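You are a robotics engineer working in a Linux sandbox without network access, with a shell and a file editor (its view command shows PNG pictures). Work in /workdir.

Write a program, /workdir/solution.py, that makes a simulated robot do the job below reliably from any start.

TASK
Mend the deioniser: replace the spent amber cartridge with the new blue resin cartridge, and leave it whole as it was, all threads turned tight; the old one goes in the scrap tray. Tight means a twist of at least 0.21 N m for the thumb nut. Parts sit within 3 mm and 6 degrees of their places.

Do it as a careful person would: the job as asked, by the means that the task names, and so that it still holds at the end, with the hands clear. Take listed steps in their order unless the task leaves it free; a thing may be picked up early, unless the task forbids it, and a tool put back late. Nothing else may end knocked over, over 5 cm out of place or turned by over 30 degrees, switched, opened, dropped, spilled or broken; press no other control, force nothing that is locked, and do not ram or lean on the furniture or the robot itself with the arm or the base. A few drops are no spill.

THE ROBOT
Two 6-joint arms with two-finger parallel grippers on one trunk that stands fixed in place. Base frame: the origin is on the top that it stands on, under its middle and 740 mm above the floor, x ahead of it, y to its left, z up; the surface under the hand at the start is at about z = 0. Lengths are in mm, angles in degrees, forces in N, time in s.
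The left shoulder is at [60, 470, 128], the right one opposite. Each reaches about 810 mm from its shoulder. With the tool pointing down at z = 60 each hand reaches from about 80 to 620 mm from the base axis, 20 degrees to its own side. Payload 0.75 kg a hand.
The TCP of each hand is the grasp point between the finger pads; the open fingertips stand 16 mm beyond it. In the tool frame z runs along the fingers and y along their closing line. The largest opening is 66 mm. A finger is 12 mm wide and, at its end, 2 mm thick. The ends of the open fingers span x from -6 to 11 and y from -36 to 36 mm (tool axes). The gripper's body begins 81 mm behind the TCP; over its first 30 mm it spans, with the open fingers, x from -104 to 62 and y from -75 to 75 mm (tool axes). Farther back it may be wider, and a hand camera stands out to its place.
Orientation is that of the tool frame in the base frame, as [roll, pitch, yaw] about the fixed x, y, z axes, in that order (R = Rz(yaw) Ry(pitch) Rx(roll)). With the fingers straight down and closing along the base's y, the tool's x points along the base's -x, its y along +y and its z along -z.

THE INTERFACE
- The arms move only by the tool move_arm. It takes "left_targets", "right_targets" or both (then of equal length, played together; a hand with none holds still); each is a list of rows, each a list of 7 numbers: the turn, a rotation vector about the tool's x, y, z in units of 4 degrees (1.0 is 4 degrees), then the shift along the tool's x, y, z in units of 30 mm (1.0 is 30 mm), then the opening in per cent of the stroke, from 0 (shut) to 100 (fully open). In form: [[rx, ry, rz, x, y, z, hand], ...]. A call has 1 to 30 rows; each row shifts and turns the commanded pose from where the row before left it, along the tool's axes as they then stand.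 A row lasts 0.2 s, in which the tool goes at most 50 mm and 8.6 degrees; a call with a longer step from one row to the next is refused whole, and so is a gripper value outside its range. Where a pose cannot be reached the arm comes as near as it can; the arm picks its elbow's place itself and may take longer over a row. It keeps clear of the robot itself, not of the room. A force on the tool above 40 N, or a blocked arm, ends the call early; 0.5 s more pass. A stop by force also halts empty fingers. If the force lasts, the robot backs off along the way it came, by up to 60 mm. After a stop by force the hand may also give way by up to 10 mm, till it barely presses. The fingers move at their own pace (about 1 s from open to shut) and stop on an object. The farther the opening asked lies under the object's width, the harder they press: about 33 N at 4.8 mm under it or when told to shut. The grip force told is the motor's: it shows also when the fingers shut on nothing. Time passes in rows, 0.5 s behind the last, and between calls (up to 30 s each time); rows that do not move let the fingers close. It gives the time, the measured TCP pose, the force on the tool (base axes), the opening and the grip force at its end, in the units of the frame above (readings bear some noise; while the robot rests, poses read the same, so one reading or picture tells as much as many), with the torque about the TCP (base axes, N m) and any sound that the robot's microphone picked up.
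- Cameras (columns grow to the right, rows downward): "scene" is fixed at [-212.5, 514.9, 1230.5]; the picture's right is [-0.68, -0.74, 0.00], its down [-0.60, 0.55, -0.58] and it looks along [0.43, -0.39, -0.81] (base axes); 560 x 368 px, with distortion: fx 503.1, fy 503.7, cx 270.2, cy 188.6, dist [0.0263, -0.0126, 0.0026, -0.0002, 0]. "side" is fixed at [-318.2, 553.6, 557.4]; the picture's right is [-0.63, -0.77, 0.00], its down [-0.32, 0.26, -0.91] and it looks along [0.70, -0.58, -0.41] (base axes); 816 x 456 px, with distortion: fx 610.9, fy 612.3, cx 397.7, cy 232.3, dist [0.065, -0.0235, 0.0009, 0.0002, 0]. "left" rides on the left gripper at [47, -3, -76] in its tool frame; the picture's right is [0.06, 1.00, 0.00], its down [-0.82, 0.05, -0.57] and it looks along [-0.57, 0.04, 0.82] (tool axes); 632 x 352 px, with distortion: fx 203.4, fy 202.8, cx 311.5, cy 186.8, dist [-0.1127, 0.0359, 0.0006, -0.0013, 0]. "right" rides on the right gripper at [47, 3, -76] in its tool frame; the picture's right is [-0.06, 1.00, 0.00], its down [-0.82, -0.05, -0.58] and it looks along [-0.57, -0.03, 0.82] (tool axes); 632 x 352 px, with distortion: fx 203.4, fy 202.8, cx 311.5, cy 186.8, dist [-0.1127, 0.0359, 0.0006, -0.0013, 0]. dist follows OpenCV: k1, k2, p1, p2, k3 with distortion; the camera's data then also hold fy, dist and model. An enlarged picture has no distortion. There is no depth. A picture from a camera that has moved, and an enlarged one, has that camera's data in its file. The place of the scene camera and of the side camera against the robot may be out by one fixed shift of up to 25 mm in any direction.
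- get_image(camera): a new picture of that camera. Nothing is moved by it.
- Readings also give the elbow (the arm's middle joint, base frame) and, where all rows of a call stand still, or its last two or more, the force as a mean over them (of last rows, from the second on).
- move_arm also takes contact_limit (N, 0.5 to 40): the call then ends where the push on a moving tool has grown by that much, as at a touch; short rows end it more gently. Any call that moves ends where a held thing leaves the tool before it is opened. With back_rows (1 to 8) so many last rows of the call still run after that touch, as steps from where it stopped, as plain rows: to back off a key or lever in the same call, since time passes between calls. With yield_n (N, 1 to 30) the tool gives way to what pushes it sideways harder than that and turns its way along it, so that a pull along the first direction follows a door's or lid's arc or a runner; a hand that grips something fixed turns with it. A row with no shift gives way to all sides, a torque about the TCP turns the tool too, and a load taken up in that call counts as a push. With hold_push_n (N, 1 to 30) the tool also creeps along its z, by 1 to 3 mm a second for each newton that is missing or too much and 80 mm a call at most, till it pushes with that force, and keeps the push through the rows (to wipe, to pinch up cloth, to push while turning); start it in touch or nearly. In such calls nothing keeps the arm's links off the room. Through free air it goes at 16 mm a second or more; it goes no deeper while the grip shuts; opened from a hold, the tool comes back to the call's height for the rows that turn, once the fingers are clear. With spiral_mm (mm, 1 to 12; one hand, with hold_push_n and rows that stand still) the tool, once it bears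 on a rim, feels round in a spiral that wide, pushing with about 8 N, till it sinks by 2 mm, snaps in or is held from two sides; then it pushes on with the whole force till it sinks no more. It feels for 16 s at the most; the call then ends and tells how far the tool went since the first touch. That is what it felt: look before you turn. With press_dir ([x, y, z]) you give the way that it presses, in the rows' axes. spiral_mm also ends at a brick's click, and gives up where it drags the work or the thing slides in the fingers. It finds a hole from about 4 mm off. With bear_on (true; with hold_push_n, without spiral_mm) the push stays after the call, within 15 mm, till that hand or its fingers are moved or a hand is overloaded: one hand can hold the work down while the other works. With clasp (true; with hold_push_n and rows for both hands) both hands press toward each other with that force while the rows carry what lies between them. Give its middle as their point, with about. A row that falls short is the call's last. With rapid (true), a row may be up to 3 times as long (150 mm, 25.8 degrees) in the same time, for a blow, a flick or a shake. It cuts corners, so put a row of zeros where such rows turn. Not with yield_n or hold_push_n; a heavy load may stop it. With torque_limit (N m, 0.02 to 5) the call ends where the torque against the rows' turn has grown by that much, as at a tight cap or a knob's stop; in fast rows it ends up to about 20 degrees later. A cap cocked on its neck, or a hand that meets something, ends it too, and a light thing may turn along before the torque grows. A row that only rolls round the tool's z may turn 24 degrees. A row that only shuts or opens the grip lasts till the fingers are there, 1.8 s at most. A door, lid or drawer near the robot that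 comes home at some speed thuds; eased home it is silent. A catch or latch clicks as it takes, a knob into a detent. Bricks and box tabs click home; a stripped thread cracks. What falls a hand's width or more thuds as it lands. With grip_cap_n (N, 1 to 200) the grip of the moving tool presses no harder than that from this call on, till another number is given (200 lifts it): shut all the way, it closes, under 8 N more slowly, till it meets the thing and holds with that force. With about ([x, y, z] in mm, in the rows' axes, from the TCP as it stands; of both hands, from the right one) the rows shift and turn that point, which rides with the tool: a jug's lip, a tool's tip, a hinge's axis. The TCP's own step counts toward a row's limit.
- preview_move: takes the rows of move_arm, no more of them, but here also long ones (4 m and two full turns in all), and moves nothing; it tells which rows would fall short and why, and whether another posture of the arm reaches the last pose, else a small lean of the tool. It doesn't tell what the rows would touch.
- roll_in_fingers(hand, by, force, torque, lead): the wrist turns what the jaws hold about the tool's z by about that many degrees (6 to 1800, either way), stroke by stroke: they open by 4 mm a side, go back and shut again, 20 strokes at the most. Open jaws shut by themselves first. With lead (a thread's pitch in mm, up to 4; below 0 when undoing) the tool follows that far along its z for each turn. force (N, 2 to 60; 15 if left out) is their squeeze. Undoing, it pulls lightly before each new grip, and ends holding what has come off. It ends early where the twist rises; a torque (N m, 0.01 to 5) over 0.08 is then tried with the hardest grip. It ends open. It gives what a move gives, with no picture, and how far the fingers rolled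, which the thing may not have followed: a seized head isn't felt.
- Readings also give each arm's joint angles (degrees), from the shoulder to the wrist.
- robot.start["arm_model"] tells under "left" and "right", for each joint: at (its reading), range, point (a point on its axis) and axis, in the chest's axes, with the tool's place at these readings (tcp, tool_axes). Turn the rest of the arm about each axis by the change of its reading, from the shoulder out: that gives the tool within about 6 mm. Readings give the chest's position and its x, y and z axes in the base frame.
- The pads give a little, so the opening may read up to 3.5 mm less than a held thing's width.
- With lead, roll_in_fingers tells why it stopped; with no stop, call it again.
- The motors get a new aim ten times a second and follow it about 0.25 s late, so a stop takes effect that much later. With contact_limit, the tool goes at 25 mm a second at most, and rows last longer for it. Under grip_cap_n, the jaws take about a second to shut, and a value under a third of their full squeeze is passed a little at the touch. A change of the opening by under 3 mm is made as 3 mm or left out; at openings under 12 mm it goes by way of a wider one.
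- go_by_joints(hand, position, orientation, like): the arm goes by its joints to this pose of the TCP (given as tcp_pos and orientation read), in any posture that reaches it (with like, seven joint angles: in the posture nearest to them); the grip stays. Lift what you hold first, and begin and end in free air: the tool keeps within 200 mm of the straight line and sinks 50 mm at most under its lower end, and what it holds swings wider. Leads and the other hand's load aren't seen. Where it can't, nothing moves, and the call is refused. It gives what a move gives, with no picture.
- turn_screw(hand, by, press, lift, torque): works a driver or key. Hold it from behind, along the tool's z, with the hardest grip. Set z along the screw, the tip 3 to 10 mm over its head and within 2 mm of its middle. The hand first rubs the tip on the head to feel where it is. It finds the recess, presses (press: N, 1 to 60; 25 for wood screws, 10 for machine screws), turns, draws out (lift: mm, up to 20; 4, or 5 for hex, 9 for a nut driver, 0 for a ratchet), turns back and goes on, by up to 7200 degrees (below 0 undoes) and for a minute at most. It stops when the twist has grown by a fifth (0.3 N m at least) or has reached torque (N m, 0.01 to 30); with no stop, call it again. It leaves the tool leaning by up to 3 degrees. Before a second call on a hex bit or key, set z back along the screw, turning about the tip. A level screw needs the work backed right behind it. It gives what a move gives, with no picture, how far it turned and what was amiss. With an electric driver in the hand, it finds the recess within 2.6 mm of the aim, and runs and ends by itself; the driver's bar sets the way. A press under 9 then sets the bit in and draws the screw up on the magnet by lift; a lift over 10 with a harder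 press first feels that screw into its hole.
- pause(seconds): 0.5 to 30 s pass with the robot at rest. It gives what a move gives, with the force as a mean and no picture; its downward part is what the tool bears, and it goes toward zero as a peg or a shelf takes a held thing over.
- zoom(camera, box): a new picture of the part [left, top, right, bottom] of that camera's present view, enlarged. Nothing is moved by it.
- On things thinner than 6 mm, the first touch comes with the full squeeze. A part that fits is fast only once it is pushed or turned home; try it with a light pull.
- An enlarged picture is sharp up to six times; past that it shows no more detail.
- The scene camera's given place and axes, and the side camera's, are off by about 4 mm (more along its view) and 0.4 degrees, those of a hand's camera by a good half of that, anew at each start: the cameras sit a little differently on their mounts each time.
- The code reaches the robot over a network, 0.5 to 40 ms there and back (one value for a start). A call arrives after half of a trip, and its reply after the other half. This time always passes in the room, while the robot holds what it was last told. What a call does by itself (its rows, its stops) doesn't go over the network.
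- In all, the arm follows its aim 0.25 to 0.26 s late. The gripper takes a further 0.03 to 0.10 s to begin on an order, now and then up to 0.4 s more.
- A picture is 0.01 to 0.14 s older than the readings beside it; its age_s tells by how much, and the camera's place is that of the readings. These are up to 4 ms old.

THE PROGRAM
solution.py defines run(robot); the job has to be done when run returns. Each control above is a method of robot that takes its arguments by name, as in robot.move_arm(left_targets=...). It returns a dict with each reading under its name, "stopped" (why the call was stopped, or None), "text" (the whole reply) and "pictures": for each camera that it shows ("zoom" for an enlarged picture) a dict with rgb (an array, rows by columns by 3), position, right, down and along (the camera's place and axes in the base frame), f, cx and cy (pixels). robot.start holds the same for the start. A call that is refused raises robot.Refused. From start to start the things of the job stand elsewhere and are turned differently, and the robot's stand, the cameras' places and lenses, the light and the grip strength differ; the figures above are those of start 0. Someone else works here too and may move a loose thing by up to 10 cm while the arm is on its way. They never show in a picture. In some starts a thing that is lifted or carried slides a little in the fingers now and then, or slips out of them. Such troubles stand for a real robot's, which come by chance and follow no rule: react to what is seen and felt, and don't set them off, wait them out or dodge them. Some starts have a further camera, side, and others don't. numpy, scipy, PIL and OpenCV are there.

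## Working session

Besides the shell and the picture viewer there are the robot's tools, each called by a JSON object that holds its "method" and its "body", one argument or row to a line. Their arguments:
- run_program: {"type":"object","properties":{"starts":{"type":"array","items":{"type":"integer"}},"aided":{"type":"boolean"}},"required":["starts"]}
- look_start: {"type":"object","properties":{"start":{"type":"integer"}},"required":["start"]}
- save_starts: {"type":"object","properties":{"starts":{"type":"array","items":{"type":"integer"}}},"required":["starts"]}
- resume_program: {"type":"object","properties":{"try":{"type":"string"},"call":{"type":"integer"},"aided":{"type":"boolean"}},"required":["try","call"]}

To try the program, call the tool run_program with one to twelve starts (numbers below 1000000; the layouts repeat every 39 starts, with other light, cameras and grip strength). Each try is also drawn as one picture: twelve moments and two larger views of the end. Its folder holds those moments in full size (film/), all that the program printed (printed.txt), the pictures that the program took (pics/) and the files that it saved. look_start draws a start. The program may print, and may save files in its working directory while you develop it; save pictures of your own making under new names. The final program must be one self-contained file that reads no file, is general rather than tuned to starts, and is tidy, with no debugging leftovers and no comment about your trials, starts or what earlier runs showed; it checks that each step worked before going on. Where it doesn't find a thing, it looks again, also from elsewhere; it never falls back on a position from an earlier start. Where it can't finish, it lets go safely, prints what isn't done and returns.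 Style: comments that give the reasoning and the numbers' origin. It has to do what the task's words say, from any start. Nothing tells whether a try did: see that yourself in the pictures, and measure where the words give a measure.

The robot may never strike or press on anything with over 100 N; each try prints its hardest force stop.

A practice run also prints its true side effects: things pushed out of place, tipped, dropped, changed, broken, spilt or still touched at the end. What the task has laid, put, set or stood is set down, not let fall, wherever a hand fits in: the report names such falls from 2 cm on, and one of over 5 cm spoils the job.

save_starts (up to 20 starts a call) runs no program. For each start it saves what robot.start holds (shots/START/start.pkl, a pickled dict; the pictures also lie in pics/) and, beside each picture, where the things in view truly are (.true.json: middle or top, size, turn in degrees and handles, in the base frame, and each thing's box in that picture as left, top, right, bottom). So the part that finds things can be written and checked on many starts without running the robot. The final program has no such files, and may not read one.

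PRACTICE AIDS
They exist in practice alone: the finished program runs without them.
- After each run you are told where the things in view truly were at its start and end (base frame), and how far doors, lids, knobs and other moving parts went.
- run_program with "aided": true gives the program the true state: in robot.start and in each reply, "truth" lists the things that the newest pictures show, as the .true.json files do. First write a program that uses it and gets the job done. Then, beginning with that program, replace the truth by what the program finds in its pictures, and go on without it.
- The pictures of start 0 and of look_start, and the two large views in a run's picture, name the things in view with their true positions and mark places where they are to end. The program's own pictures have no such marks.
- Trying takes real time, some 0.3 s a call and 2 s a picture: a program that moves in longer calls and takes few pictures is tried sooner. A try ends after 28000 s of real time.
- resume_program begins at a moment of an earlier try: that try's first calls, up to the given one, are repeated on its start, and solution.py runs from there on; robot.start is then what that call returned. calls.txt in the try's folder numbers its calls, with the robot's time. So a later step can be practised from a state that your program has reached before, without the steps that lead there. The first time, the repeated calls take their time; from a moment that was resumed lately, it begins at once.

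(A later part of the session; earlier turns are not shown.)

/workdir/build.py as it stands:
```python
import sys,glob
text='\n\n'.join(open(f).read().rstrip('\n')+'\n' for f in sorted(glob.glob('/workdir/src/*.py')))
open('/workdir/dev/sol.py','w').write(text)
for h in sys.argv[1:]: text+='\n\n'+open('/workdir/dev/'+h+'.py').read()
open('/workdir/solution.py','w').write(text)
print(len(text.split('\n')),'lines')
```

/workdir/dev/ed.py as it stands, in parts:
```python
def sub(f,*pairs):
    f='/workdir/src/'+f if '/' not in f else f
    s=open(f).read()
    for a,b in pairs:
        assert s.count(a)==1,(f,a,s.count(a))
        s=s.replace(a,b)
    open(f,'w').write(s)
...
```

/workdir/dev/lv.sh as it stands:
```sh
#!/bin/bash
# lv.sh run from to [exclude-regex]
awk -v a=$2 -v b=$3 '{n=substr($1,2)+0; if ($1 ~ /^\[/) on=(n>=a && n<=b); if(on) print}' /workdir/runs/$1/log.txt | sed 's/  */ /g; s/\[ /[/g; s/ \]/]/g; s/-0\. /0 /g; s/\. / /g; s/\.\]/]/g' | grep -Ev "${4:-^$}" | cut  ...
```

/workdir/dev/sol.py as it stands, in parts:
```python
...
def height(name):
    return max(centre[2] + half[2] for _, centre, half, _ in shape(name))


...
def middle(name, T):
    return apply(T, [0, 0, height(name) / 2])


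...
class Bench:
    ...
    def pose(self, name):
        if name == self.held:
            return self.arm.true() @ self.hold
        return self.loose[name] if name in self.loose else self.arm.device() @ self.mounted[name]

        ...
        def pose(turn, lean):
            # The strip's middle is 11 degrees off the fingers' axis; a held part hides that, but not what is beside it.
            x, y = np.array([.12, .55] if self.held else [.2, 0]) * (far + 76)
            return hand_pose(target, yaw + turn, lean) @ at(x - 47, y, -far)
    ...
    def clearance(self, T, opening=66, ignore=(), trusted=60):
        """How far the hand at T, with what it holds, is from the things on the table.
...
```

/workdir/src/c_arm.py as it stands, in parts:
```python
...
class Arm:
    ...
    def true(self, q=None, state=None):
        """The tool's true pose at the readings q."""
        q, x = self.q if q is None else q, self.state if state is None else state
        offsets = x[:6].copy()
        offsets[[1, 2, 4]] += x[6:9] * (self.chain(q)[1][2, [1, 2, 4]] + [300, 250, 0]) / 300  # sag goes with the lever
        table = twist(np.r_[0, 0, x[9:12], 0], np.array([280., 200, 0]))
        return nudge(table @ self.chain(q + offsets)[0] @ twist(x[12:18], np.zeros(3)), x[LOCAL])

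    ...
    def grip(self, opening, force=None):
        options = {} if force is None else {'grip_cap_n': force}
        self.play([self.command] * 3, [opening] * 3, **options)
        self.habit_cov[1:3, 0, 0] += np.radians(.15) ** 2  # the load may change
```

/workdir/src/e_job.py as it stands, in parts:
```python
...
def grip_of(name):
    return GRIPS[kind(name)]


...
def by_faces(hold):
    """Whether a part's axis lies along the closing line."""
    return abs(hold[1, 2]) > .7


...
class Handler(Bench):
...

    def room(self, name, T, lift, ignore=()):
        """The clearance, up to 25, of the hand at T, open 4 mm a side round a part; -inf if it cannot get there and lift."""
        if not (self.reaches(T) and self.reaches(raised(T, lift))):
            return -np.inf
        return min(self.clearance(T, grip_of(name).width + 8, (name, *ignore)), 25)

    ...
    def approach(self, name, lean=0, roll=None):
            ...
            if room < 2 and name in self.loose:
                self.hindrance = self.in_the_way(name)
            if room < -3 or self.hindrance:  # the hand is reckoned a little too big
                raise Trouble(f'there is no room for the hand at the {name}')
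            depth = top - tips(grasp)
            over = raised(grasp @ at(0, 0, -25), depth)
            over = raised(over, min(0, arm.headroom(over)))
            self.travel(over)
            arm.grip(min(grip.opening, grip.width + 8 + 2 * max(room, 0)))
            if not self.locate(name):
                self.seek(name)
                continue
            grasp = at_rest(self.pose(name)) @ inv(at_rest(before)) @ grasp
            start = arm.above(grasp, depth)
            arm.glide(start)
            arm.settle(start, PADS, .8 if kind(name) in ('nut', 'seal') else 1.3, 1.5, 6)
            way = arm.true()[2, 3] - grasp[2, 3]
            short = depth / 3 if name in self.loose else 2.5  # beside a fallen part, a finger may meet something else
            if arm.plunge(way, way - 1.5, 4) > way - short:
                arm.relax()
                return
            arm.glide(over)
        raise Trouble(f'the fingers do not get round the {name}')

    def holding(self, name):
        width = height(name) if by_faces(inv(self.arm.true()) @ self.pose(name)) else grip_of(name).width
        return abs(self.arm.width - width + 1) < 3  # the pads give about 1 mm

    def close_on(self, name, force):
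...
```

```bash
cd /workdir && dev/lv.sh 094_start118 341 700 "settle|travel|sight " | head -150
```

```text
[341] == STEP 8 put_on blue
[345] ex blue [-0.2 0 0 0 -0.2 -0] sc 0.84/449 L0.81 
[349] plunge 31.3 of 31.0 n2 Fz 0.4 z 61.7
[351] grip 0 25 w 38.7 22.8 dev [-168.5 77.4 61.4]
[353] ex blue [0.8 0.3 0 0 -0.4 0] sc 0.87/333 L0.84 
[355] ex blue [-0.1 -0.2 -1.1 0.1 -0.1 0] sc 0.88/344 L0.86 
[355] hold blue [1.6 0 62.4] [0.9 0.1] True
[358] ex blue [-0.3 -0.3 -0.2 0.1 0.2 0] sc 0.84/413 L0.77 
[358] hold blue [1.8 -0.4 62.7] [0.7 0.1] True
[363] grip 0 None w 0.0 25.6 dev [6.4 5.2 102.2]
[363] FUMBLED blue -4 3 2
[364] TRUTH deioniser [280 141 67] y-47 t0| blue resi [219 114 32] y-158 t119|
[365] TRUTH deioniser [280 141 67] y-47 t0| carbon ca [240 183 64] y-48 t0| cartridge [240 183 95] y-47 t0| blue resi [219 114 32] y-158 t119| cartridge [186 101 14] y-63
[365] XXX dropped on purpose
[367] grip 0 None w 0.0 25.7 dev [6.5 5.2 102.4]
[374] ex blue [0.1 0 0.4 -0.2 0.2 0] sc 0.04/14 L0.03 of 2 first 0.04 total None
[377] ex blue [0.4 -0.4 -0.8 0.2 0.2 -0] sc 0.13/46 L0.07 of 2 first 0.12 total None
[380] search blue [(array([254.4, 124.2]), -158), (array([254.5, 123.6]), -162)]
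[383] search blue [(array([254.7, 124.6]), -162), (array([254.7, 124.8]), -158)]
[383] SOUGHT blue [254.7 124.6 50.3] False
[387] ex blue [0 1.3 1.1 0.3 -1 0.2] sc 0.97/384 L0.96 
[393] plunge 53.6 of 53.7 n3 Fz 1.9 z 39.1
[395] grip 0 25 w 38.2 22.5 dev [-18.1 -57.2 39.1]
[397] ex blue [-0.1 0.2 0 0.1 0 -0.4] sc 0.32/37 L0.03 
[399] ex blue [0 -0.1 -3.1 0.6 -1.8 0.3] sc 0.55/68 L0.51 of 8 first 0.55 total [-0.8 -0.1 -1.9]
[399] hold blue [-29.4 0 -10.6] [49.5 -0.1] True
[400] !! None ['heard: thud']
[402] ex blue [-0.5 -0.6 1.4 0.3 -0.2 -0.4] sc 0.49/57 L0.32 of 8 first 0.49 total None
[402] ex blue [-0.8 0.4 2.8 3.4 -3 -0.9] sc 0.93/113 L0.89 
[402] hold blue [-29.8 -1.4 -10.3] [51.7 0.8] True
[408] plunge 13.0 of 14.1 n5 Fz 12.0 z 21.1
[415] ex blue [0.1 -1.7 0 0.1 -0.1 -0.5] sc 0.92/359 L0.91 
[419] plunge 38.6 of 38.7 n2 Fz 2.2 z 25.4
[421] grip 0 25 w 38.6 22.0 dev [-169.1 190.9 25.2]
[423] ex blue [-0.2 -0.2 0.5 0.1 0 0.1] sc 0.78/43 L0.72 
[425] ex blue [0.3 0.2 0.3 -0.2 0.1 -0.2] sc 0.88/46 L0.81 
[425] hold blue [-19.5 0.1 31.4] [35.9 -0.1] True
[427] ex blue [-0.9 -0.8 1.5 0.1 -0.5 0.1] sc 0.53/31 L0.22 of 8 first 0.45 total [-0.5 -0.7 -6.5]
[427] hold blue [-24.2 0.2 35.9] [35.6 -0.3] True
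[432] plunge 13.7 of 13.6 n4 Fz 3.5 z 37.2
[439] ex blue [-0.5 2.9 0 -0.1 0 0] sc 0.68/224 L0.55 
[442] plunge 31.1 of 31.1 n2 Fz 0.1 z 62.0
[444] grip 0 25 w 38.9 22.5 dev [-172.5 192.2 62.1]
[446] ex blue [-0.3 0.5 0 -0.1 0 0] sc 0.85/201 L0.79 
[448] ex blue [-0.3 0.3 0.1 0 0 -0] sc 0.93/218 L0.88 
[448] hold blue [5.8 -1.2 61.8] [-0.7 0.3] True
[451] ex blue [-0.3 -0.4 2.2 -0.1 0.5 0] sc 0.72/234 L0.66 
[451] hold blue [5.5 -0.5 59.5] [-0.3 -0.1] True
[458] grip 0 None w 39.2 22.7 dev [1.8 -0.6 99.6]
[458] FUMBLED blue 6 0 3
[459] TRUTH deioniser [280 141 67] y-47 t0| blue resi [279 141 64] y151 t1|
[460] TRUTH deioniser [280 141 67] y-47 t0| carbon ca [241 184 64] y-45 t0| cartridge [241 183 95] y-45 t0| blue resi [279 141 64] y151 t1| cartridge [152 172 14] y-82 t9
[460] XXX dropped on purpose
[462] grip 0 None w 39.2 22.0 dev [1.9 -0.6 99.7]
[466] ex blue [-0.1 -0.1 6.1 1.5 3 0] sc 0.35/111 L0.15 of 8 first 0.14 total None
[466] ex blue [0.2 -0.2 4.3 0.9 0 -0] sc 0.88/301 L0.85 of 24 first 0.55 total [-6.6 4.6 -17.6]
[466] hold blue [-2.5 -1 77.2] [0.1 0.7] True
[470] grip 0 None w 0.2 0.0 dev [-10.6 -1.9 123.6]
[470] FUMBLED blue -12 0 10
[471] TRUTH deioniser [280 141 67] y-47 t0| blue resi [351 176 29] y147 t112|
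[472] TRUTH deioniser [280 141 67] y-47 t0| carbon ca [241 184 64] y-45 t0| cartridge [241 183 95] y-45 t0| blue resi [351 176 29] y147 t112| cartridge [152 172 14] y-82 
[472] XXX dropped on purpose
[474] grip 0 None w 0.2 0.0 dev [-10.3 -2 123.7]
[482] ex blue [-0.1 -0.3 -0.8 -0.5 0 0] sc 0.11/42 L0.07 of 2 first 0.11 total None
[485] ex blue [0.1 0.1 -0.6 -0.3 0.3 -0] sc 0.05/17 L0.04 of 2 first 0.05 total None
[488] search blue [(array([336.2, 138.9]), 64), (array([336.4, 138.8]), 67)]
[491] search blue [(array([335.6, 139]), 64), (array([335.7, 139]), 66)]
[491] SOUGHT blue [335.6 139 44.9] False
[495] ex blue [-0.5 1.3 -1.3 0.5 -0.1 0.2] sc 0.84/322 L0.81 
[498] plunge 53.2 of 52.6 n2 Fz 0.7 z 33.6
[500] grip 0 25 w 38.1 22.3 dev [23.2 74.4 33.8]
[502] ex blue [0.4 1.6 0.1 0 0 0.2] sc 0.69/126 L0.64 
[504] ex blue [0 0 0.5 0 0 -0.1] sc 0.84/144 L0.73 
[504] hold blue [36 0.7 -10.8] [-52.9 -0.4] True
[506] ex blue [0.1 0.3 -0.8 0.2 -0.2 0] sc 0.81/133 L0.70 
[506] hold blue [36.1 0.8 -9.7] [-53 -0.4] True
[510] plunge 8.9 of 13.7 n3 Fz 10.8 z 23.6
[517] ex blue [-8.6 5 -0.1 0 0 -0.5] sc 0.74/284 L0.57 
[522] plunge 38.4 of 38.4 n2 Fz 2.0 z 25.3
[524] grip 0 25 w 38.6 21.7 dev [-177.7 190 25.2]
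[526] ex blue [-0.3 -0.3 0.5 0.1 0 0.1] sc 0.16/9 L0.13 
[528] ex blue [0.7 0.8 0.9 0 0.2 0.2] sc 0.32/17 L0.11 of 8 first 0.32 total None
[528] ex blue [-0.5 0.1 0.6 0.4 0 0.8] sc 0.94/50 L0.87 
[528] hold blue [-18.7 0.3 32] [35.2 -1] True
[530] ex blue [-0.8 -0.8 1.5 -0.1 -0.3 0.1] sc 0.51/29 L0.21 of 8 first 0.38 total [-0.6 -0.8 -6.5]
[530] hold blue [-23.6 0.5 36.5] [35 -1.3] True
[535] plunge 14.2 of 14.3 n4 Fz -0.6 z 37.5
[542] ex blue [-0.8 2.2 0 -0.1 0 0] sc 0.70/236 L0.58 
[545] plunge 33.1 of 31.5 n2 Fz -0.1 z 60.4
[547] grip 0 25 w 38.6 22.3 dev [-172.6 192.9 60.1]
[549] ex blue [-0.9 0.4 0 -0.1 0 -0] sc 0.83/196 L0.78 
[551] ex blue [0.1 -0.1 0.2 -0.1 0 -0] sc 0.88/206 L0.81 
[551] hold blue [3.7 -0.6 59.9] [-0.7 -0.3] True
[554] ex blue [-0.3 -0.3 2.2 -0.1 0.5 0] sc 0.77/239 L0.74 
[554] hold blue [3.4 0 57.8] [-0.4 -0.7] True
[565] plunge 12.0 of 12.6 n5 Fz -0.3 z 83.3
[567] plunge 0.7 of 7.5 n2 Fz 8.7 z 82.6
[567] press_home 2.8
[572] ex blue [0.4 -0.3 0.6 -0.2 -0.1 0] sc 0.92/265 L0.88 
[572] seated blue True [0.7 0 0.6 -0.1 -0.2 0]
[572] == STEP 9 move_seal
[574] ex blue [0.1 0 0 0 0 -0] sc 0.83/286 L0.79 
[574] ex seal [-0.6 1.2 1.4 -2.5 -3.9 0] sc 0.26/39 L0.08 of 25 first 0.00 total None
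[578] ex seal [0.3 1.1 0 0 0 -0] sc 0.31/28 L0.07 of 9 first 0.20 total None
[581] search seal [(array([149.6, 171.2]), 7), (array([154.5, 171.8]), -173)]
[584] search seal [(array([149.8, 170.6]), 7), (array([154.8, 171.3]), -173)]
[584] SOUGHT seal [149.8 170.6 13.5] False
[588] ex seal [0.2 0.3 0 0 0 -0] sc 0.92/121 L0.87 
[593] plunge 16.0 of 24.2 n1 Fz 14.5 z 33.8
[598] ex seal [-0.4 -0.1 0 0 0 -0] sc 0.91/118 L0.87 
[600] plunge 15.9 of 24.1 n1 Fz 18.2 z 33.8
[605] ex seal [0 0.1 0 0 0 -0] sc 0.92/119 L0.90 
[607] plunge 15.6 of 24.0 n1 Fz 15.1 z 34.0
[612] ex seal [0.1 -0.2 0 0 0 0] sc 0.93/115 L0.91 
[614] plunge 16.1 of 24.3 n1 Fz 17.3 z 33.8
[615] XX g move_seal pick lift approach <run_path>.Trouble: the fingers do not get round the seal
[616] TRUTH deioniser [280 141 67] y-47 t0| carbon ca [241 184 64] y-45 t0| cartridge [241 183 95] y-45 t0| blue resi [281 141 64] y45 t0| cartridge [152 172 14] y-82 t90
[616] XXX the fingers do not get round the seal
[623] ex seal [-0.1 0 0 0 0 -0] sc 0.91/119 L0.87 
[625] plunge 16.4 of 24.8 n1 Fz 16.9 z 34.0
[630] ex seal [0.1 0 0 0 0 -0] sc 0.93/121 L0.90 
[632] plunge 14.9 of 23.1 n1 Fz 18.4 z 33.8
[637] ex seal [0.8 -7.1 0 0 0 -0] sc 0.90/97 L0.87 
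[639] plunge 16.4 of 25.0 n1 Fz 15.4 z 34.2
[640] XX g move_seal pick lift approach <run_path>.Trouble: there is no room for the hand at the seal
[641] TRUTH deioniser [280 141 67] y-47 t0| carbon ca [241 184 64] y-45 t0| cartridge [241 183 95] y-45 t0| blue resi [281 141 64] y45 t0| cartridge [153 165 14] y-19 t90
[641] XXX there is no room for the hand at the seal
[644] XX g move_seal pick lift approach <run_path>.Trouble: there is no room for the hand at the seal
[645] TRUTH deioniser [280 141 67] y-47 t0| carbon ca [241 184 64] y-45 t0| cartridge [241 183 95] y-45 t0| blue resi [281 141 64] y45 t0| cartridge [153 165 14] y-19 t90
[645] XXX there is no room for the hand at the seal
[648] XX g move_seal pick lift approach <run_path>.Trouble: there is no room for the hand at the seal
[649] TRUTH deioniser [280 141 67] y-47 t0| carbon ca [241 184 64] y-45 t0| cartridge [241 183 95] y-45 t0| blue resi [281 141 64] y45 t0| cartridge [153 165 14] y-19 t90
[649] XXX there is no room for the hand at the seal
[652] XX g move_seal pick lift approach <run_path>.Trouble: there is no room for the hand at the seal
[653] TRUTH deioniser [280 141 67] y-47 t0| carbon ca [241 184 64] y-45 t0| cartridge [241 183 95] y-45 t0| blue resi [281 141 64] y45 t0| cartridge [153 165 14] y-19 t90
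[653] XXX there is no room for the hand at the seal
[656] XX g move_seal pick lift approach <run_path>.Trouble: there is no room for the hand at the seal
[657] TRUTH deioniser [280 141 67] y-47 t0| carbon ca [241 184 64] y-45 t0| cartridge [241 183 95] y-45 t0| blue resi [281 141 64] y45 t0| cartridge [153 165 14] y-19 t90
[657] XXX there is no room for the hand at the seal
```

View /workdir/runs/094_start118/film.png

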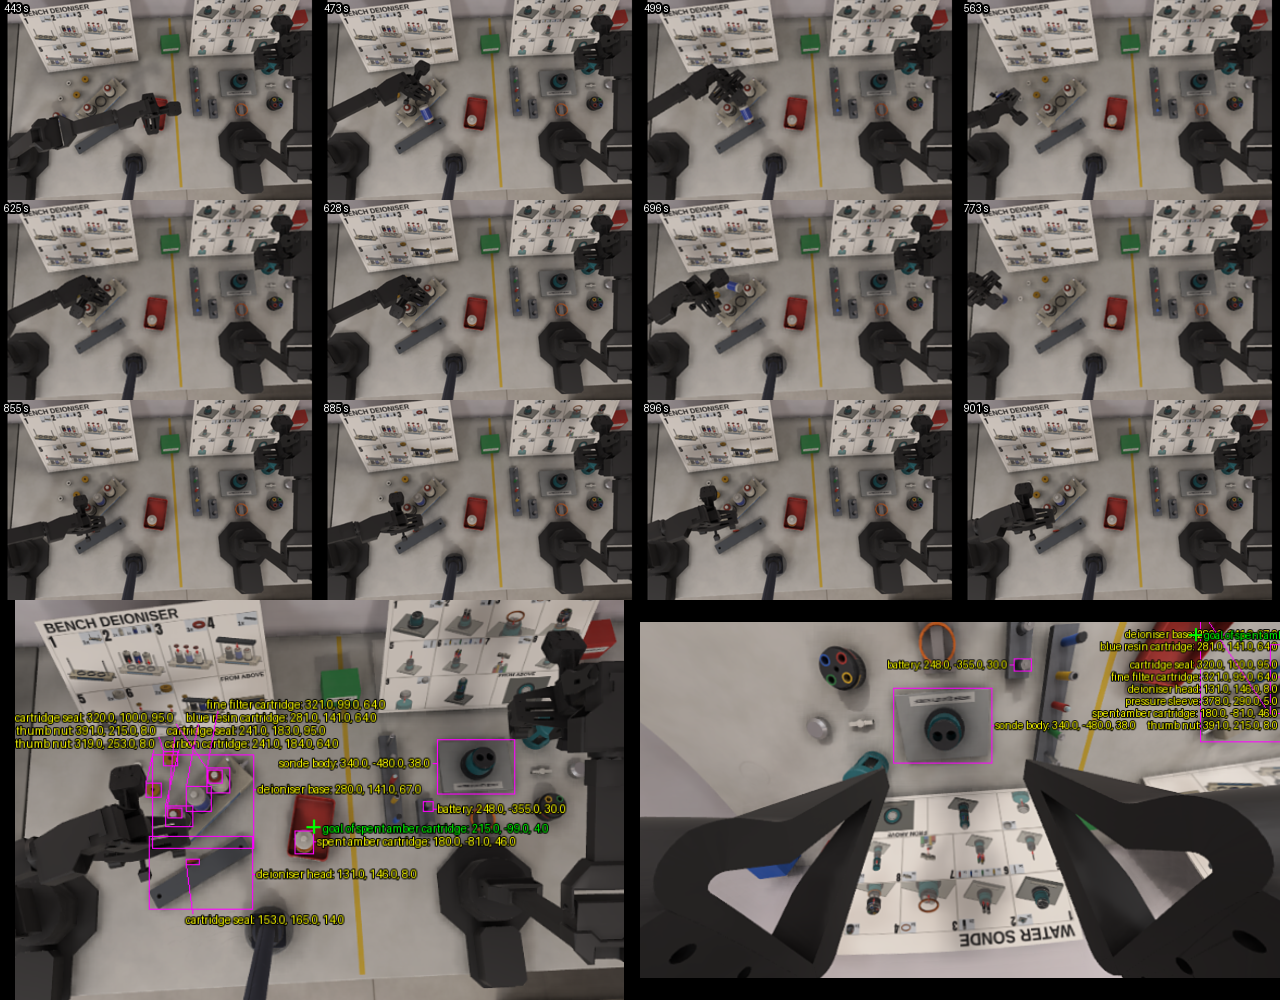

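```bash
cd /workdir && cat > dev/e3.py <<'EOF'
import sys; sys.path.insert(0,'/workdir/dev')
from ed import *
sub('src/e_job.py',
("""    def room(self, name, T, lift, ignore=()):
""","""    def span(self, name, T):
        \"\"\"A part's width between the fingers of the hand at T.\"\"\"
        hold = self.hold if name == self.held else inv(T) @ self.pose(name)
        return height(name) if by_faces(hold) else grip_of(name).width

    def room(self, name, T, lift, ignore=()):
"""),
("self.clearance(T, grip_of(name).width + 8, (name, *ignore))","self.clearance(T, self.span(name, T) + 8, (name, *ignore))"),
("arm.grip(min(grip.opening, grip.width + 8 + 2 * max(room, 0)))","arm.grip(min(grip.opening, self.span(name, grasp) + 8 + 2 * max(room, 0)))"),
("""        width = height(name) if by_faces(inv(self.arm.true()) @ self.pose(name)) else grip_of(name).width
        return abs(self.arm.width - width + 1) < 3  # the pads give about 1 mm
""","""        return abs(self.arm.width - self.span(name, self.arm.true()) + 1) < 3  # the pads give about 1 mm
"""))
EOF
cat dev/ed.py; python dev/e3.py && python build.py h && echo '{"draw":0,"resume":"094_start118/step09.pkl","last":10}' > dev/cfg.json; cat src/c_arm.py
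```

```text
def sub(f,*pairs):
    f='/workdir/src/'+f if '/' not in f else f
    s=open(f).read()
    for a,b in pairs:
        assert s.count(a)==1,(f,a,s.count(a))
        s=s.replace(a,b)
    open(f,'w').write(s)
def between(f,a,b,new):
    f='/workdir/src/'+f if '/' not in f else f
    s=open(f).read(); i=s.index(a); j=s.index(b,i+1) if b else len(s)
    open(f,'w').write(s[:i]+new+s[j:])
2040 lines
# ---------------------------------------------------------------- the arm

JOINTS = [0, 1, 3, 4, 5, 6]  # the third of the seven readings is no joint
PADS = np.array([0, 0, 12.])  # where the pads take a small part, in tool axes
ROLL = 160  # the wrist rolls 175 degrees either way; the rest is left for its offset and for corrections
# What the filter estimates, with its spread at the start: the offsets of the six joints, the sag of
# three, the table's height and slope, the tool's offset, a rest that is good only near one pose, and
# x, y and yaw of the deioniser.
UNKNOWN = np.r_[np.radians([.5, .6, .6, 2.5, 2.5, 2.5, .3, .3, .3]), 1.5, np.radians([.2, .2]),
                .5, .5, 1, np.radians([.3] * 3), .4, .4, .4, np.radians([.12] * 3), 1, 1, .01]
LOCAL, DEVICE = slice(18, 24), slice(24, 27)
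# A joint stops short of its aim by its friction; this much the stopping place varies from move to move.
SCATTER = np.radians([.09, .15, .17, .1, .13, .11])


class Arm:
    """The left arm: its true pose from readings and pictures, and moves that allow for sag and friction."""

    def __init__(self, robot):
        self.robot = robot
        model, chest = robot.start['arm_model']['left'], np.array(robot.start['chest position'])
        self.axes = unit(np.array(model['axis'], float)[JOINTS])
        self.points = np.array(model['point'])[JOINTS] + chest
        self.zero, self.limits = np.radians(model['at'])[JOINTS], np.radians(model['range'])[JOINTS]
        self.tool = frame(Rotation.from_matrix(np.transpose(model['tool_axes'])).as_matrix(), model['tcp'] + chest)
        self.shoulder = self.points[1]
        self.state, self.cov, self.origin = np.zeros(len(UNKNOWN)), np.diag(UNKNOWN ** 2), np.eye(4)
        self.mount, self.whole, self.opening = np.eye(4), None, 66
        # Per joint: how its sag differs from the usual one, and its friction as a multiple of the usual one.
        self.habit = np.tile([0., 1], (6, 1))
        self.habit_cov = np.tile(np.diag([np.radians(.3), .25]) ** 2, (6, 1, 1))
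        self.read = None
        self.take(robot.start)
        self.command = self.read

    # -- where it is

    def take(self, reply):
        read = frame(Rotation.from_euler('xyz', reply['left_orientation'], degrees=True).as_matrix(), reply['left_tcp_pos'])
        if self.read is not None:  # what was learnt about one pose fades with the way from it
            moved = gap(read, self.read)
            keep = np.exp(-norm(moved[:3]) / 150 - norm(moved[3:]) / 1.5)
            self.state[LOCAL] *= keep
            self.cov[LOCAL] *= keep
            self.cov[:, LOCAL] *= keep
            self.cov[LOCAL, LOCAL] += np.diag(UNKNOWN[LOCAL] ** 2) * (1 - keep ** 2)
            self.habit_cov[:, 0, 0] += np.radians(norm(moved[:3]) / 800 + norm(moved[3:]) / 12) ** 2 + 1e-7
        self.read, self.reply = read, reply
        self.q = self.solve(read, np.radians(reply['left_joint angles'])[JOINTS], lambda q: self.chain(q)[0])
        self.width, self.torque = reply['left_grip_width'], reply['left_wrist_torque'][2]
        self.push = reply.get('left_mean force', reply['left_wrist_force'])[2]

    def chain(self, q):
        """Tool pose and Jacobian as the robot reckons them."""
        G, axes, points = np.eye(4), [], []
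        for axis, point, angle in zip(self.axes, self.points, q - self.zero):
            axes.append(G[:3, :3] @ axis)
            points.append(apply(G, point))
            R = rotation(axis * angle)
            G = G @ frame(R, point - R @ point)
        T = G @ self.tool
        return T, np.c_[np.cross(axes, T[:3, 3] - np.array(points)), axes].T

    def true(self, q=None, state=None):
        """The tool's true pose at the readings q."""
        q, x = self.q if q is None else q, self.state if state is None else state
        offsets = x[:6].copy()
        offsets[[1, 2, 4]] += x[6:9] * (self.chain(q)[1][2, [1, 2, 4]] + [300, 250, 0]) / 300  # sag goes with the lever
        table = twist(np.r_[0, 0, x[9:12], 0], np.array([280., 200, 0]))
        return nudge(table @ self.chain(q + offsets)[0] @ twist(x[12:18], np.zeros(3)), x[LOCAL])

    def solve(self, T, q, pose):
        for _ in range(30):
            step = solve(self.chain(q)[1], gap(T, pose(q)))
            q = q + step * min(1, .3 / (abs(step).max() + 1e-9))
            if abs(step).max() < 5e-5:
                return q
        raise Trouble('a place is out of reach')

    def aim(self, T, near=None):
        """The readings at which the tool truly is at T."""
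        return self.solve(T, self.q if near is None else near, self.true)

    def bearing(self, p):
        return np.degrees(np.arctan2(p[1] - self.shoulder[1], p[0] - self.shoulder[0]))

    def radius(self, p):
        return norm(np.asarray(p)[..., :2] - self.shoulder[:2], axis=-1)

    def headroom(self, T):
        """How much higher than T the hand can go.

        The wrist lies 201 mm behind the TCP; the arm is 606 mm long up to it and needs some bend.
        """
        wrist = apply(T, [0, 0, -201])
        return np.sqrt(max(598 ** 2 - self.radius(wrist) ** 2, 0)) + self.shoulder[2] - wrist[2]

    def reaches(self, T):
        """Whether T is neither too far nor too near, and within the wrist's ranges.

        The wrist bends by 126 degrees at most. It has to stay bent downwards: straight, it would flip over.
        """
        wrist = apply(T, [0, 0, -201]) - self.shoulder
        rise = np.arctan2(wrist[2], norm(wrist[:2])) - np.arccos(min(1, norm(wrist) / 606))
        x, y = unit(wrist[:2])
        forearm = np.array([x * np.cos(rise), y * np.cos(rise), np.sin(rise)])
        hinge = np.cross(forearm, T[:3, 2])
        return (self.headroom(T) > 0 and norm(wrist[:2]) > 125 and forearm @ T[:3, 2] > np.cos(np.radians(120))
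                and hinge @ [-y, x, 0] > .15 and unit(hinge) @ T[:3, 1] > np.cos(np.radians(ROLL)))

    # -- calibration by pictures

    def anchor(self, T):
        """Start the estimate of the deioniser's place afresh at T."""
        self.origin = T
        self.state[DEVICE] = self.cov[DEVICE] = self.cov[:, DEVICE] = 0
        self.cov = self.loosened(15, 5)

    def loosened(self, shift, degrees):
        """The covariance if the deioniser may have moved by so much."""
        cov = self.cov.copy()
        cov[DEVICE, DEVICE] += np.diag([shift, shift, np.radians(degrees)]) ** 2
        return cov

    def device(self, state=None):
        x, y, yaw = (self.state if state is None else state)[DEVICE]
        return nudge(self.origin, np.array([x, y, 0, 0, 0, yaw]))

    def picture(self, around=None):
        """A view of the hand camera, enlarged about a point in tool axes if one is given."""
        if around is None:
            view = self.whole = View(self.robot.get_image(camera='left')['pictures']['left'])
        else:
            half = np.array([115, 65])
            self.whole.pose = self.whole.local
            corner = np.clip(self.whole.project(np.array(around, float)) - half, 0, self.whole.size - 2 * half)
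            reply = self.robot.zoom(camera='left', box=[int(v) for v in np.r_[corner, corner + 2 * half]])
            view = View(reply['pictures']['zoom'], self.whole.grey)
            view.zoom = view.f[0] / self.whole.f[0]
        view.pose = view.local = self.mount @ inv(self.read) @ view.pose
        view.q, view.width = self.q, self.width
        return view

    def look(self, close=None, whole=True):
        """Views in the base frame: the whole picture, and an enlarged one about the point close."""
        views = [self.picture()] if whole else []
        if close is not None:
            views.append(self.picture(apply(inv(self.true()), close)))
        for view in views:
            view.pose = view.local
            view.hide_fingers(self.width)
        return self.placed(views)

    def placed(self, views):
        for view in views:
            view.pose = self.true(view.q) @ view.local
        return views

    def calibrate_camera(self):
        """The camera sits up to 5 mm off its place on the hand; the fingertips show by how much."""
        views = []
        for opening in (30, 66):
            self.grip(opening)
            views += [self.picture(), self.picture([0, 0, 0])]
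        for view in views:
            view.pose = view.local
        fit = Fit(views, finger_edges, views[0].local[:3, 3], spread([2.5] * 3, [.3] * 3), (14, 9, 5, 3, 2, 2))
        if fit.score > .5:
            self.mount = inv(fit.motion) @ self.mount
        return fit.score > .5

    def sight(self, views, parts, others, reaches, pushed=None):
        """Fit the deioniser, given as parts in its own frame, to views taken at one pose.

        With pushed, a shift on the table, it is taken to have moved by about that much.
        """
        q, start, cov = views[0].q, self.state.copy(), self.cov
        if pushed is not None:
            start[DEVICE], cov = start[DEVICE] + [*pushed, 0], self.loosened(5, 2)
        tool, thing = self.true(q), self.device(start)

        def apparent(state):
            motion = tool @ inv(self.true(q, state)) @ self.device(state) @ inv(thing)
            return gap(motion @ tool, tool)
        H = np.transpose([apparent(start + 1e-3 * step) / (1e-3 * step.max()) for step in np.diag(UNKNOWN)])
        prior = H @ cov @ H.T
        fit = fit_parts(self.placed(views), [(solids, thing @ T) for solids, T in parts], others, tool[:3, 3], prior, reaches)
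        gain = cov @ H.T @ inv(prior)  # a Kalman step shares the fit out between the deioniser's place and the arm's errors
        cov = cov - gain @ (prior - fit.cov) @ gain.T
        fit.estimate = start + gain @ fit.step, (cov + cov.T) / 2
        return fit

    # -- moving

    def usual(self, q):
        """Each joint's usual sag and friction, as lags behind its aim; the shoulder's grow with the reach."""
        r = self.radius(self.chain(q)[0][:3, 3])
        return np.radians([[0, .9 - .0037 * r, 0, .15, 0, 0], [.3, max(.3, .0016 * r), .42, .18, .15, .3]]).T

    def sag(self, q):
        return self.usual(q)[:, 0] + self.habit[:, 0]

    def friction(self, q):
        return self.usual(q)[:, 1] * self.habit[:, 1]

    def play(self, poses, openings=None, **options):
        """Command poses, one a row. The robot takes shifts to 0.1 mm, so the same rounding is kept here."""
        rows, trail = [], [self.command]
        for T, opening in zip(poses, openings or [self.opening] * len(poses)):
            step = inv(trail[-1]) @ T
            turn, shift = np.round(np.degrees(rotvec(step[:3, :3])), 2), np.round(step[:3, 3], 1)
            rows.append([*turn / 4, *shift / 30, opening / .66])
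            trail.append(trail[-1] @ frame(rotation(np.radians(turn)), shift))
        self.take(self.robot.move_arm(left_targets=np.clip(rows, -100, 100).tolist(), **options))
        self.command, self.opening = trail[-1], opening
        stopped = self.reply['stopped'] or 'out of reach' in self.reply['text'] and 'a place is out of reach'
        if stopped:  # the command then lies on the rows' line, as far along as the tool got
            way = [nudge(a, gap(b, a) * t) for a, b in zip(trail, trail[1:]) for t in np.linspace(0, 1, 25)]
            self.command = min(way, key=lambda T: norm(gap(T, self.read) * [1, 1, 1, 100, 100, 100]))
            self.habit_cov[:, 0, 0] += np.radians(.5) ** 2
        return stopped

    def send(self, aims, free=True, ways=None):
        """Command joint aims. After a move through free air, learn from the joints that moved in ways."""
        poses = []
        for T in [self.chain(aim)[0] for aim in aims]:
            last = poses[-1] if poses else self.command
            step = gap(T, last)
            n = int(max(norm(step[:3]) / 48, np.degrees(norm(step[3:])) / 8.4)) + 1  # a row's limits
            poses += [nudge(last, step * (i + 1) / n) for i in range(n)]
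        for i in range(0, len(poses), 30):
            stopped = self.play(poses[i:i + 30])
            if stopped:
                raise Trouble(stopped)
        if free and ways is not None:
            usual = self.usual(self.q)
            for j in np.flatnonzero(ways):
                h, P = np.array([1, ways[j] * usual[j, 1]]), self.habit_cov[j]
                gain = P @ h / (h @ P @ h + SCATTER[j] ** 2)
                self.habit[j] += gain * (aims[-1][j] - self.q[j] - usual[j, 0] - h @ self.habit[j])
                self.habit_cov[j] = P - np.outer(gain, h @ P)

    def follow(self, path, free=True):
        """Go along true poses; each joint is aimed ahead by its sag and, the way it moves, its friction."""
        joints = [self.q]
        for T in path:
            joints.append(self.aim(T, joints[-1]))
        last, joints = joints[-1], np.clip(joints, self.limits[:, 0] + .03, self.limits[:, 1] - .03)
        if (joints[-1] != last).any():
            raise Trouble('a place is out of reach')
        ways = np.sign(np.diff(joints, axis=0)) * (np.ptp(joints, axis=0) > np.radians(.15))
        aims = [q + self.sag(q) + way * self.friction(q) for q, way in zip(joints[1:], ways)]
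        steady = (joints[-1] - joints[max(0, len(joints) - 5)]) * ways[-1] > np.radians(.6)
        self.send(aims, free, ways[-1] * steady)

    def glide(self, T, step=12, free=True):
        """Go straight to T in rows of step mm."""
        start = self.true()
        way = gap(T, start)
        n = int(max(norm(way[:3]) / step, np.degrees(norm(way[3:])) / 6)) + 1
        self.follow([nudge(start, way * (i + 1) / n) for i in range(n)], free)

    def settle(self, T, point, tolerance, yaw_degrees, tries, tilt_degrees=.9):
        """Bring a point of the tool within tolerance of where T has it; needs 8 mm of room to the sides.

        A stuck joint cannot creep, it jumps by 0.3 degrees or so. So those joints that can best mend the
        error back off upwards and come again, while the others are left stuck where they are.
        """
        scale = 1 / np.r_[tolerance, tolerance, 2, np.radians([tilt_degrees, tilt_degrees, yaw_degrees])]
        for _ in range(tries):
            now, J = self.true(), self.chain(self.q)[1]
            error = scale * np.r_[apply(T, point) - apply(now, point), gap(T, now)[3:]]
            if max(norm(error[:2]), abs(error[2]), norm(error[3:5]), abs(error[5])) < 1:
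                return True
            A = scale[:, None] * np.r_[J[:3] + np.cross(J[3:].T, now[:3, :3] @ point).T, J[3:]]

            def plan(chosen):
                step = np.linalg.lstsq(A * chosen, error, rcond=None)[0] * chosen
                return ((error - A @ step) ** 2).sum() + .6 * ((A * SCATTER * chosen) ** 2).sum(), step, chosen
            _, step, chosen = min((plan(np.array(c)) for c in itertools.product((0, 1), repeat=6) if any(c)), key=lambda p: p[0])
            aim, friction = self.q + step + self.sag(self.q), self.friction(self.q) * chosen
            back = (np.radians(.6) + 2 * friction) * chosen
            self.send([aim - back, aim - back, aim + (friction - back) / 2, aim + friction], ways=chosen)
        return False

    def above(self, T, depth):
        """The pose from which a plunge by depth ends at T."""
        q = self.aim(T)
        q[1] += depth / self.chain(q)[1][2, 1]
        return self.true(q)

    def plunge(self, depth, clear=3, force=7):
        """Go down by depth (up, if below 0) or till something holds with about that force; tells how far.

        Only the shoulder turns. It is about as high as the work, so the way is nearly vertical, and the
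        other joints stay stuck and add no error. Its spring gives 0.35 degrees per N m. The first clear
        mm go in one step.
        """
        q, start, way = self.q, self.true()[2, 3], np.sign(depth)
        lever, friction = -self.chain(q)[1][2, 1], self.friction(q)[1]
        aim = q + self.sag(q)
        aim[1] += way * (friction + min(abs(depth), clear) / lever)
        for _ in range(40):
            self.send([aim, aim])
            gone = way * (start - self.true()[2, 3])
            behind = way * (aim[1] - self.q[1] - self.sag(q)[1]) - friction
            if (gone > abs(depth) - .7 or way * self.push > force + 3
                    or behind > friction / 2 + np.radians(.35e-3 * force * lever)):
                break
            aim[1] += way * np.clip(abs(depth) - gone, 1.5, 2.5) / lever
        return gone

    def roll(self, degrees, dz=0, step=24, **options):
        """Turn about the fingers' axis, clockwise seen from above, and go dz along it."""
        n = int(abs(degrees) / step) + 1
        return self.play([self.command @ at(0, 0, dz * (i + 1) / n, degrees * (i + 1) / n) for i in range(n)], **options)

    def clear_other_hand(self):
        """Move the right hand out to its own side, level, if it is near the left one's work."""
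        start = self.robot.start
        way = np.array([0, -400 - start['right_tcp_pos'][1], 0])
        if way[1] < -50:
            n = int(norm(way) / 30) + 1
            shift = Rotation.from_euler('xyz', start['right_orientation'], degrees=True).inv().apply(way) / n / 30
            self.take(self.robot.move_arm(right_targets=[[0, 0, 0, *shift, 100]] * n))

    def relax(self):
        """Aim each joint where it stands, so that the tool neither presses nor springs when it lets go."""
        self.send([self.q + self.sag(self.q)])

    def grip(self, opening, force=None):
        options = {} if force is None else {'grip_cap_n': force}
        self.play([self.command] * 3, [opening] * 3, **options)
        self.habit_cov[1:3, 0, 0] += np.radians(.15) ** 2  # the load may change
```

{"method": "resume_program", "body": {
  "try": "094_start118",
  "call": 572,
  "aided": true
}}

```text
start 118: the program ran to its end; ended at 1064 s after 257 calls; force stops 0; side effects: none; picture: runs/095_start118/film.png
truly, at the start (base frame, mm): deioniser base middle [280.0, 141.0, 67.0], turned -47.0 degrees; carbon cartridge middle [240.0, 183.0, 64.0], turned -47.0 degrees; blue resin cartridge middle [217.0, 317.0, 42.0], turned 41.0 degrees; fine filter cartridge middle [320.0, 99.0, 64.0], turned -47.0 degrees; deioniser head middle [280.0, 141.0, 105.0], turned -47.0 degrees; pressure sleeve middle [212.0, 214.0, 118.0], turned -47.0 degrees; pressure sleeve middle [349.0, 69.0, 118.0], turned -47.0 degrees; thumb nut middle [212.0, 214.0, 131.0], turned -47.0 degrees; thumb nut middle [349.0, 69.0, 131.0], turned -47.0 degrees; spent amber cartridge middle [280.0, 141.0, 64.0], turned -47.0 degrees; spent tray top [215.0, -99.0, 4.0], turned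 -101.0 degrees; sonde body middle [340.0, -480.0, 38.0], turned -90.0 degrees; battery middle [248.0, -355.0, 30.0], turned -90.0 degrees; sealing ring middle [215.0, -480.0, 16.0], turned -90.0 degrees; leaflet middle [550.0, 187.0, 133.0], turned -85.0 degrees; battery middle [202.0, -355.0, 30.0], turned -90.0 degrees
truly, at the end (base frame, mm): deioniser base middle [280.0, 141.0, 67.0], turned -47.0 degrees; carbon cartridge middle [241.0, 184.0, 64.0], turned -45.0 degrees; cartridge seal middle [241.0, 183.0, 95.0], turned -45.0 degrees; blue resin cartridge middle [281.0, 141.0, 64.0], turned 45.0 degrees; cartridge seal middle [152.0, 172.0, 14.0], turned -82.0 degrees; fine filter cartridge middle [321.0, 99.0, 64.0], turned -47.0 degrees; cartridge seal middle [320.0, 100.0, 95.0], turned -47.0 degrees; deioniser head middle [131.0, 146.0, 8.0], turned -61.0 degrees; pressure sleeve middle [307.0, 325.0, 5.0], turned -29.0 degrees; pressure sleeve middle [378.0, 290.0, 5.0], turned -164.0 degrees; thumb nut middle [319.0, 253.0, 8.0], turned -166.0 degrees; thumb nut middle [391.0, 215.0, 8.0], turned -107.0 degrees; spent amber cartridge middle [180.0, -81.0, 46.0], turned -71.0 degrees; spent tray top [215.0, -99.0, 4.0], turned -101.0 degrees; scrap tray middle [215.0, -99.0, 12.0], turned -101.0 degrees; sonde body middle [340.0, -480.0, 38.0], turned -90.0 degrees
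Trying to make sure of its seal: the fingers do not get round the seal.
Trying to make sure of its seal: the fingers do not get round the seal.
Trying to make sure of its seal: the fingers do not get round the seal.
Trying to make sure of its seal: the fingers do not get round the seal.
Trying to make sure of its seal: the fingers do not get round the seal.
Trying to make sure of its seal: the fingers do not get round the seal.
FAILED make sure of its seal
real 161 s cpu 38
```

```bash
cd /workdir && dev/lv.sh 095_start118 572 620 "sight " | head -60; ls runs/095_start118/pics | sed -n 1,30p; cat dev/pv.py
```

```text
[572] == STEP 9 move_seal
[574] ex blue [0.2 -0.1 0 0 0 0] sc 0.85/293 L0.82 
[574] ex seal [-0.6 1.2 1.4 -2.3 -3.8 0] sc 0.24/36 L0.06 of 25 first 0.00 total None
[575] travel [277.6 142.3 145.1] roll -155 r 393 err [0.1 0.8 -0.5 0.4 0.1 0.1]
[578] ex seal [0 1.3 0 0 0 -0] sc 0.31/27 L0.10 of 9 first 0.23 total None
[579] travel [246.4 191.6 222] roll 0 r 334 err [0.4 -0.4 0.4 0.2 0.1 0.2]
[581] search seal [(array([149.3, 171.6]), 6), (array([154.3, 172.2]), -174)]
[582] travel [148 176.9 106.7] roll 20 r 305 err [-1 -0.4 1.4 -0.5 0.4 0.1]
[584] search seal [(array([149.9, 170.6]), 7), (array([154.9, 171.2]), -173)]
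[584] SOUGHT seal [149.9 170.6 13.5] False
[585] travel [152.9 167.2 74.4] roll -9 r 316 err [0.7 0.6 0.3 0.1 -0.1 -0.1]
[588] ex seal [-0.6 0.1 0 0 0 -0.3] sc 0.90/105 L0.57 
[593] settle True 4 [-0.1 0.6 0.2] [0 -0.1 0] 
[594] plunge 15.4 of 24.0 n1 Fz 17.1 z 34.2
[596] travel [152.2 167.4 74.4] roll -10 r 316 err [-0.8 1 -1.1 0.2 0.1 -0.1]
[599] ex seal [0.3 0.2 0 0 0 0.3] sc 0.95/97 L0.67 
[601] settle True 1 [-0.2 -0.3 1.6] [-0.2 0 -0.1] 
[602] plunge 14.1 of 22.7 n1 Fz 15.5 z 34.1
[604] travel [152.5 167.6 74.4] roll -9 r 316 err [-0.4 0.5 -0.9 0.4 0.1 0.2]
[607] ex seal [-0.2 -0.1 0 0 0 -0.1] sc 0.95/95 L0.73 
[608] settle True 0 [-0.2 -0.7 -0] [-0.2 -0.1 0.1] 
[609] plunge 15.8 of 24.3 n1 Fz 16.7 z 34.1
[611] travel [152.3 167.5 74.4] roll -9 r 316 err [-0.7 -0.1 -0.8 0.3 0 -0.1]
[614] ex seal [-0.1 -0.1 0 0 0 0] sc 0.94/94 L0.67 
[616] settle True 1 [-0.2 0.2 0.5] [0.1 0.2 0.2] 
[617] plunge 15.1 of 23.8 n1 Fz 17.2 z 34.3
[618] XX g move_seal pick lift approach <run_path>.Trouble: the fingers do not get round the seal
[619] TRUTH deioniser [280 141 67] y-47 t0| carbon ca [241 184 64] y-45 t0| cartridge [241 183 95] y-45 t0| blue resi [281 141 64] y45 t0| cartridge [152 172 14] y-82 t90
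627_zoom.json
627_zoom.png
628_left.json
628_left.png
629_zoom.json
629_zoom.png
632_left.json
632_left.png
633_zoom.json
633_zoom.png
635_left.json
635_left.png
636_zoom.json
636_zoom.png
639_left.json
639_left.png
640_zoom.json
640_zoom.png
643_left.json
643_left.png
644_zoom.json
644_zoom.png
654_left.json
654_left.png
655_zoom.json
655_zoom.png
662_left.json
662_left.png
663_zoom.json
663_zoom.png
import pickle,sys,glob,time,json,os,numpy as np
sys.path.insert(0,'/workdir/dev'); from sol import *
np.set_printoptions(precision=0,suppress=True,linewidth=200)
def load(f):
    n,i,c,d=pickle.load(open(f,'rb')); j=Job.__new__(Job); j.__dict__=d; a=Arm.__new__(Arm); a.__dict__=d['arm']; j.arm=a
    d.setdefault('rider',SEAL_ON*d.get('seal_rides',False))
    fl=Floor.__new__(Floor); fl.__dict__=d['floor']; j.floor=fl
    if 'bare' not in fl.__dict__:
        g=level_grid(Floor.CENTRE,0,Floor.RADIUS,4); fl.bare=(fl.room(g)>0)&(abs(g[...,:2]-[300,190])<400).all(-1); fl.grid=g; fl.add([])
    return j
def pic(f):
    p=json.load(open(f[:-3]+'json')); p['rgb']=cv2.imread(f)[...,::-1]; return p
def views(j,run,a,b,width=38):
    arm=j.arm; out={}; whole=None
    for f in sorted(glob.glob(f'/workdir/runs/{run}/pics/*.png')):
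        n=int(os.path.basename(f).split('_')[0])
        if not a<=n<=b or 'scene' in f or 'side' in f: continue
        if 'left' in f:
            v=whole=View(pic(f)); read=v.pose@inv(inv(arm.mount)@arm.w['local'])
            P=j.posture(read); q=arm.q.copy()
            for t in np.linspace(0,1,12)[1:]:
                c=j.posture(arm.chain(arm.q)[0])*(1-t)+P*t; q=arm.solve(j.posed(c,c[2]) if t<1 else read,q,lambda q:arm.chain(q)[0])
        elif whole is None: continue
        else: v=View(pic(f),whole.grey); v.zoom=v.f[0]/whole.f[0]
        v.pose=v.local=arm.mount@inv(read)@v.pose; v.q=q; v.width=width; v.hide_fingers(width); arm.placed([v]); out[n]=v
    return out
def draw(view,parts,others=[],half=70,k=3):
    im=np.clip(view.image@inv(OPPONENT).T*view.grey,0,255).astype(np.uint8)[...,::-1].copy()
    c=view.project(parts[0][1][:3,3]); M=np.array([[k,0,-k*(c[0]-half)],[0,k,-k*(c[1]-half)]])
    im=cv2.warpAffine(im,M,(2*half*k,2*half*k),flags=cv2.INTER_CUBIC)
    P,*rest=part_edges(view,parts,others)
    if len(P):
        n,o,w=match(view,P,*rest,round(2*view.zoom))
        for p,kk,x in zip(view.project(P),w,o): cv2.circle(im,tuple(np.round(M@np.r_[p,1]).astype(int).tolist()),2,(0,255,0) if kk>0 and abs(x)<1.1*view.zoom else (0,0,255),-1,cv2.LINE_AA)
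    return im
```

```bash
cd /workdir && python dev/mm.py 095_start118 628_left 629_zoom 635_left 636_zoom; cat dev/mm.py
```

```text
import cv2,numpy as np,sys
run=sys.argv[1]; ims=[]
for f in sys.argv[2:]:
    im=cv2.imread(f'/workdir/runs/{run}/pics/{f}.png' if '.jpg' not in f else f'/workdir/runs/{run}/{f}'); im=cv2.resize(im,(500,280)); cv2.putText(im,f,(5,20),0,.7,(0,0,255),2); ims.append(im)
while len(ims)%3: ims.append(0*ims[0])
cv2.imwrite('/workdir/v/m.png',np.vstack([np.hstack(ims[i:i+3]) for i in range(0,len(ims),3)]))
```

View /workdir/v/m.png

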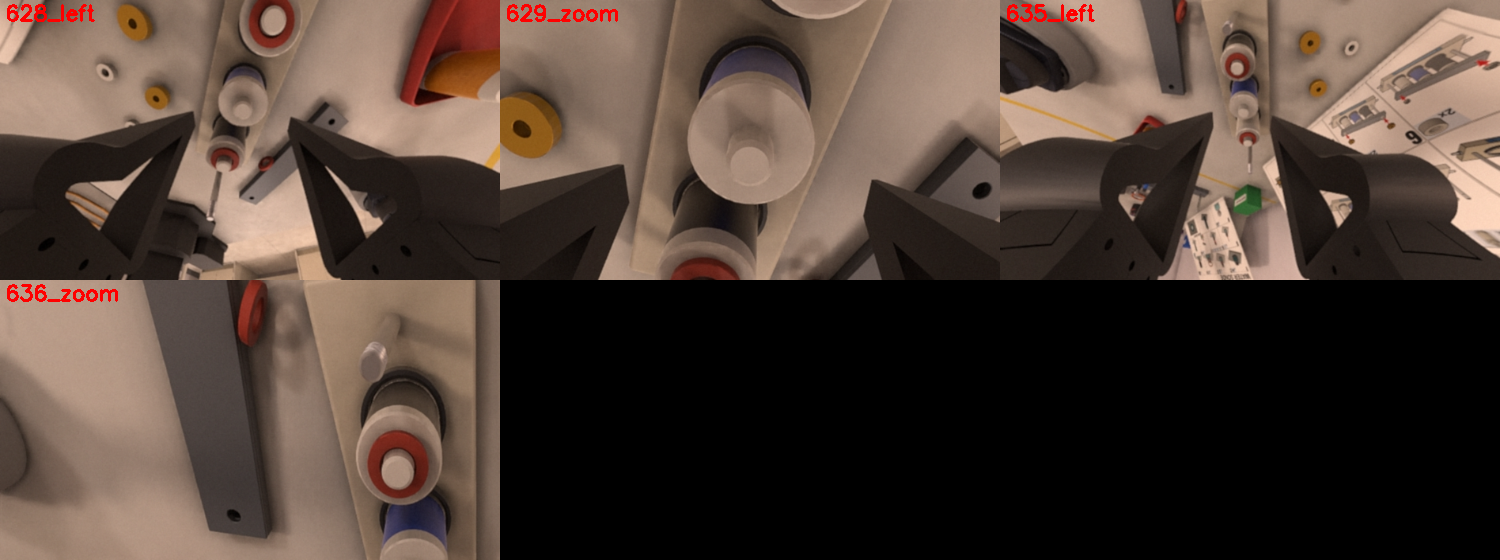

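```bash
cd /workdir && cat > dev/e3.py <<'EOF'
import sys; sys.path.insert(0,'/workdir/dev')
from ed import *
sub('src/e_job.py',
("""            short = depth / 3 if name in self.loose else 2.5  # beside a fallen part, a finger may meet something else
""","""            # Beside a fallen part a finger may meet something else. Flat faces can also be held above their middle.
            short = 2.5 if name in self.mounted else depth / (2 if by_faces(inv(grasp) @ self.pose(name)) else 3)
"""))
EOF
python dev/e3.py && python build.py h
```

```text
2041 lines
```

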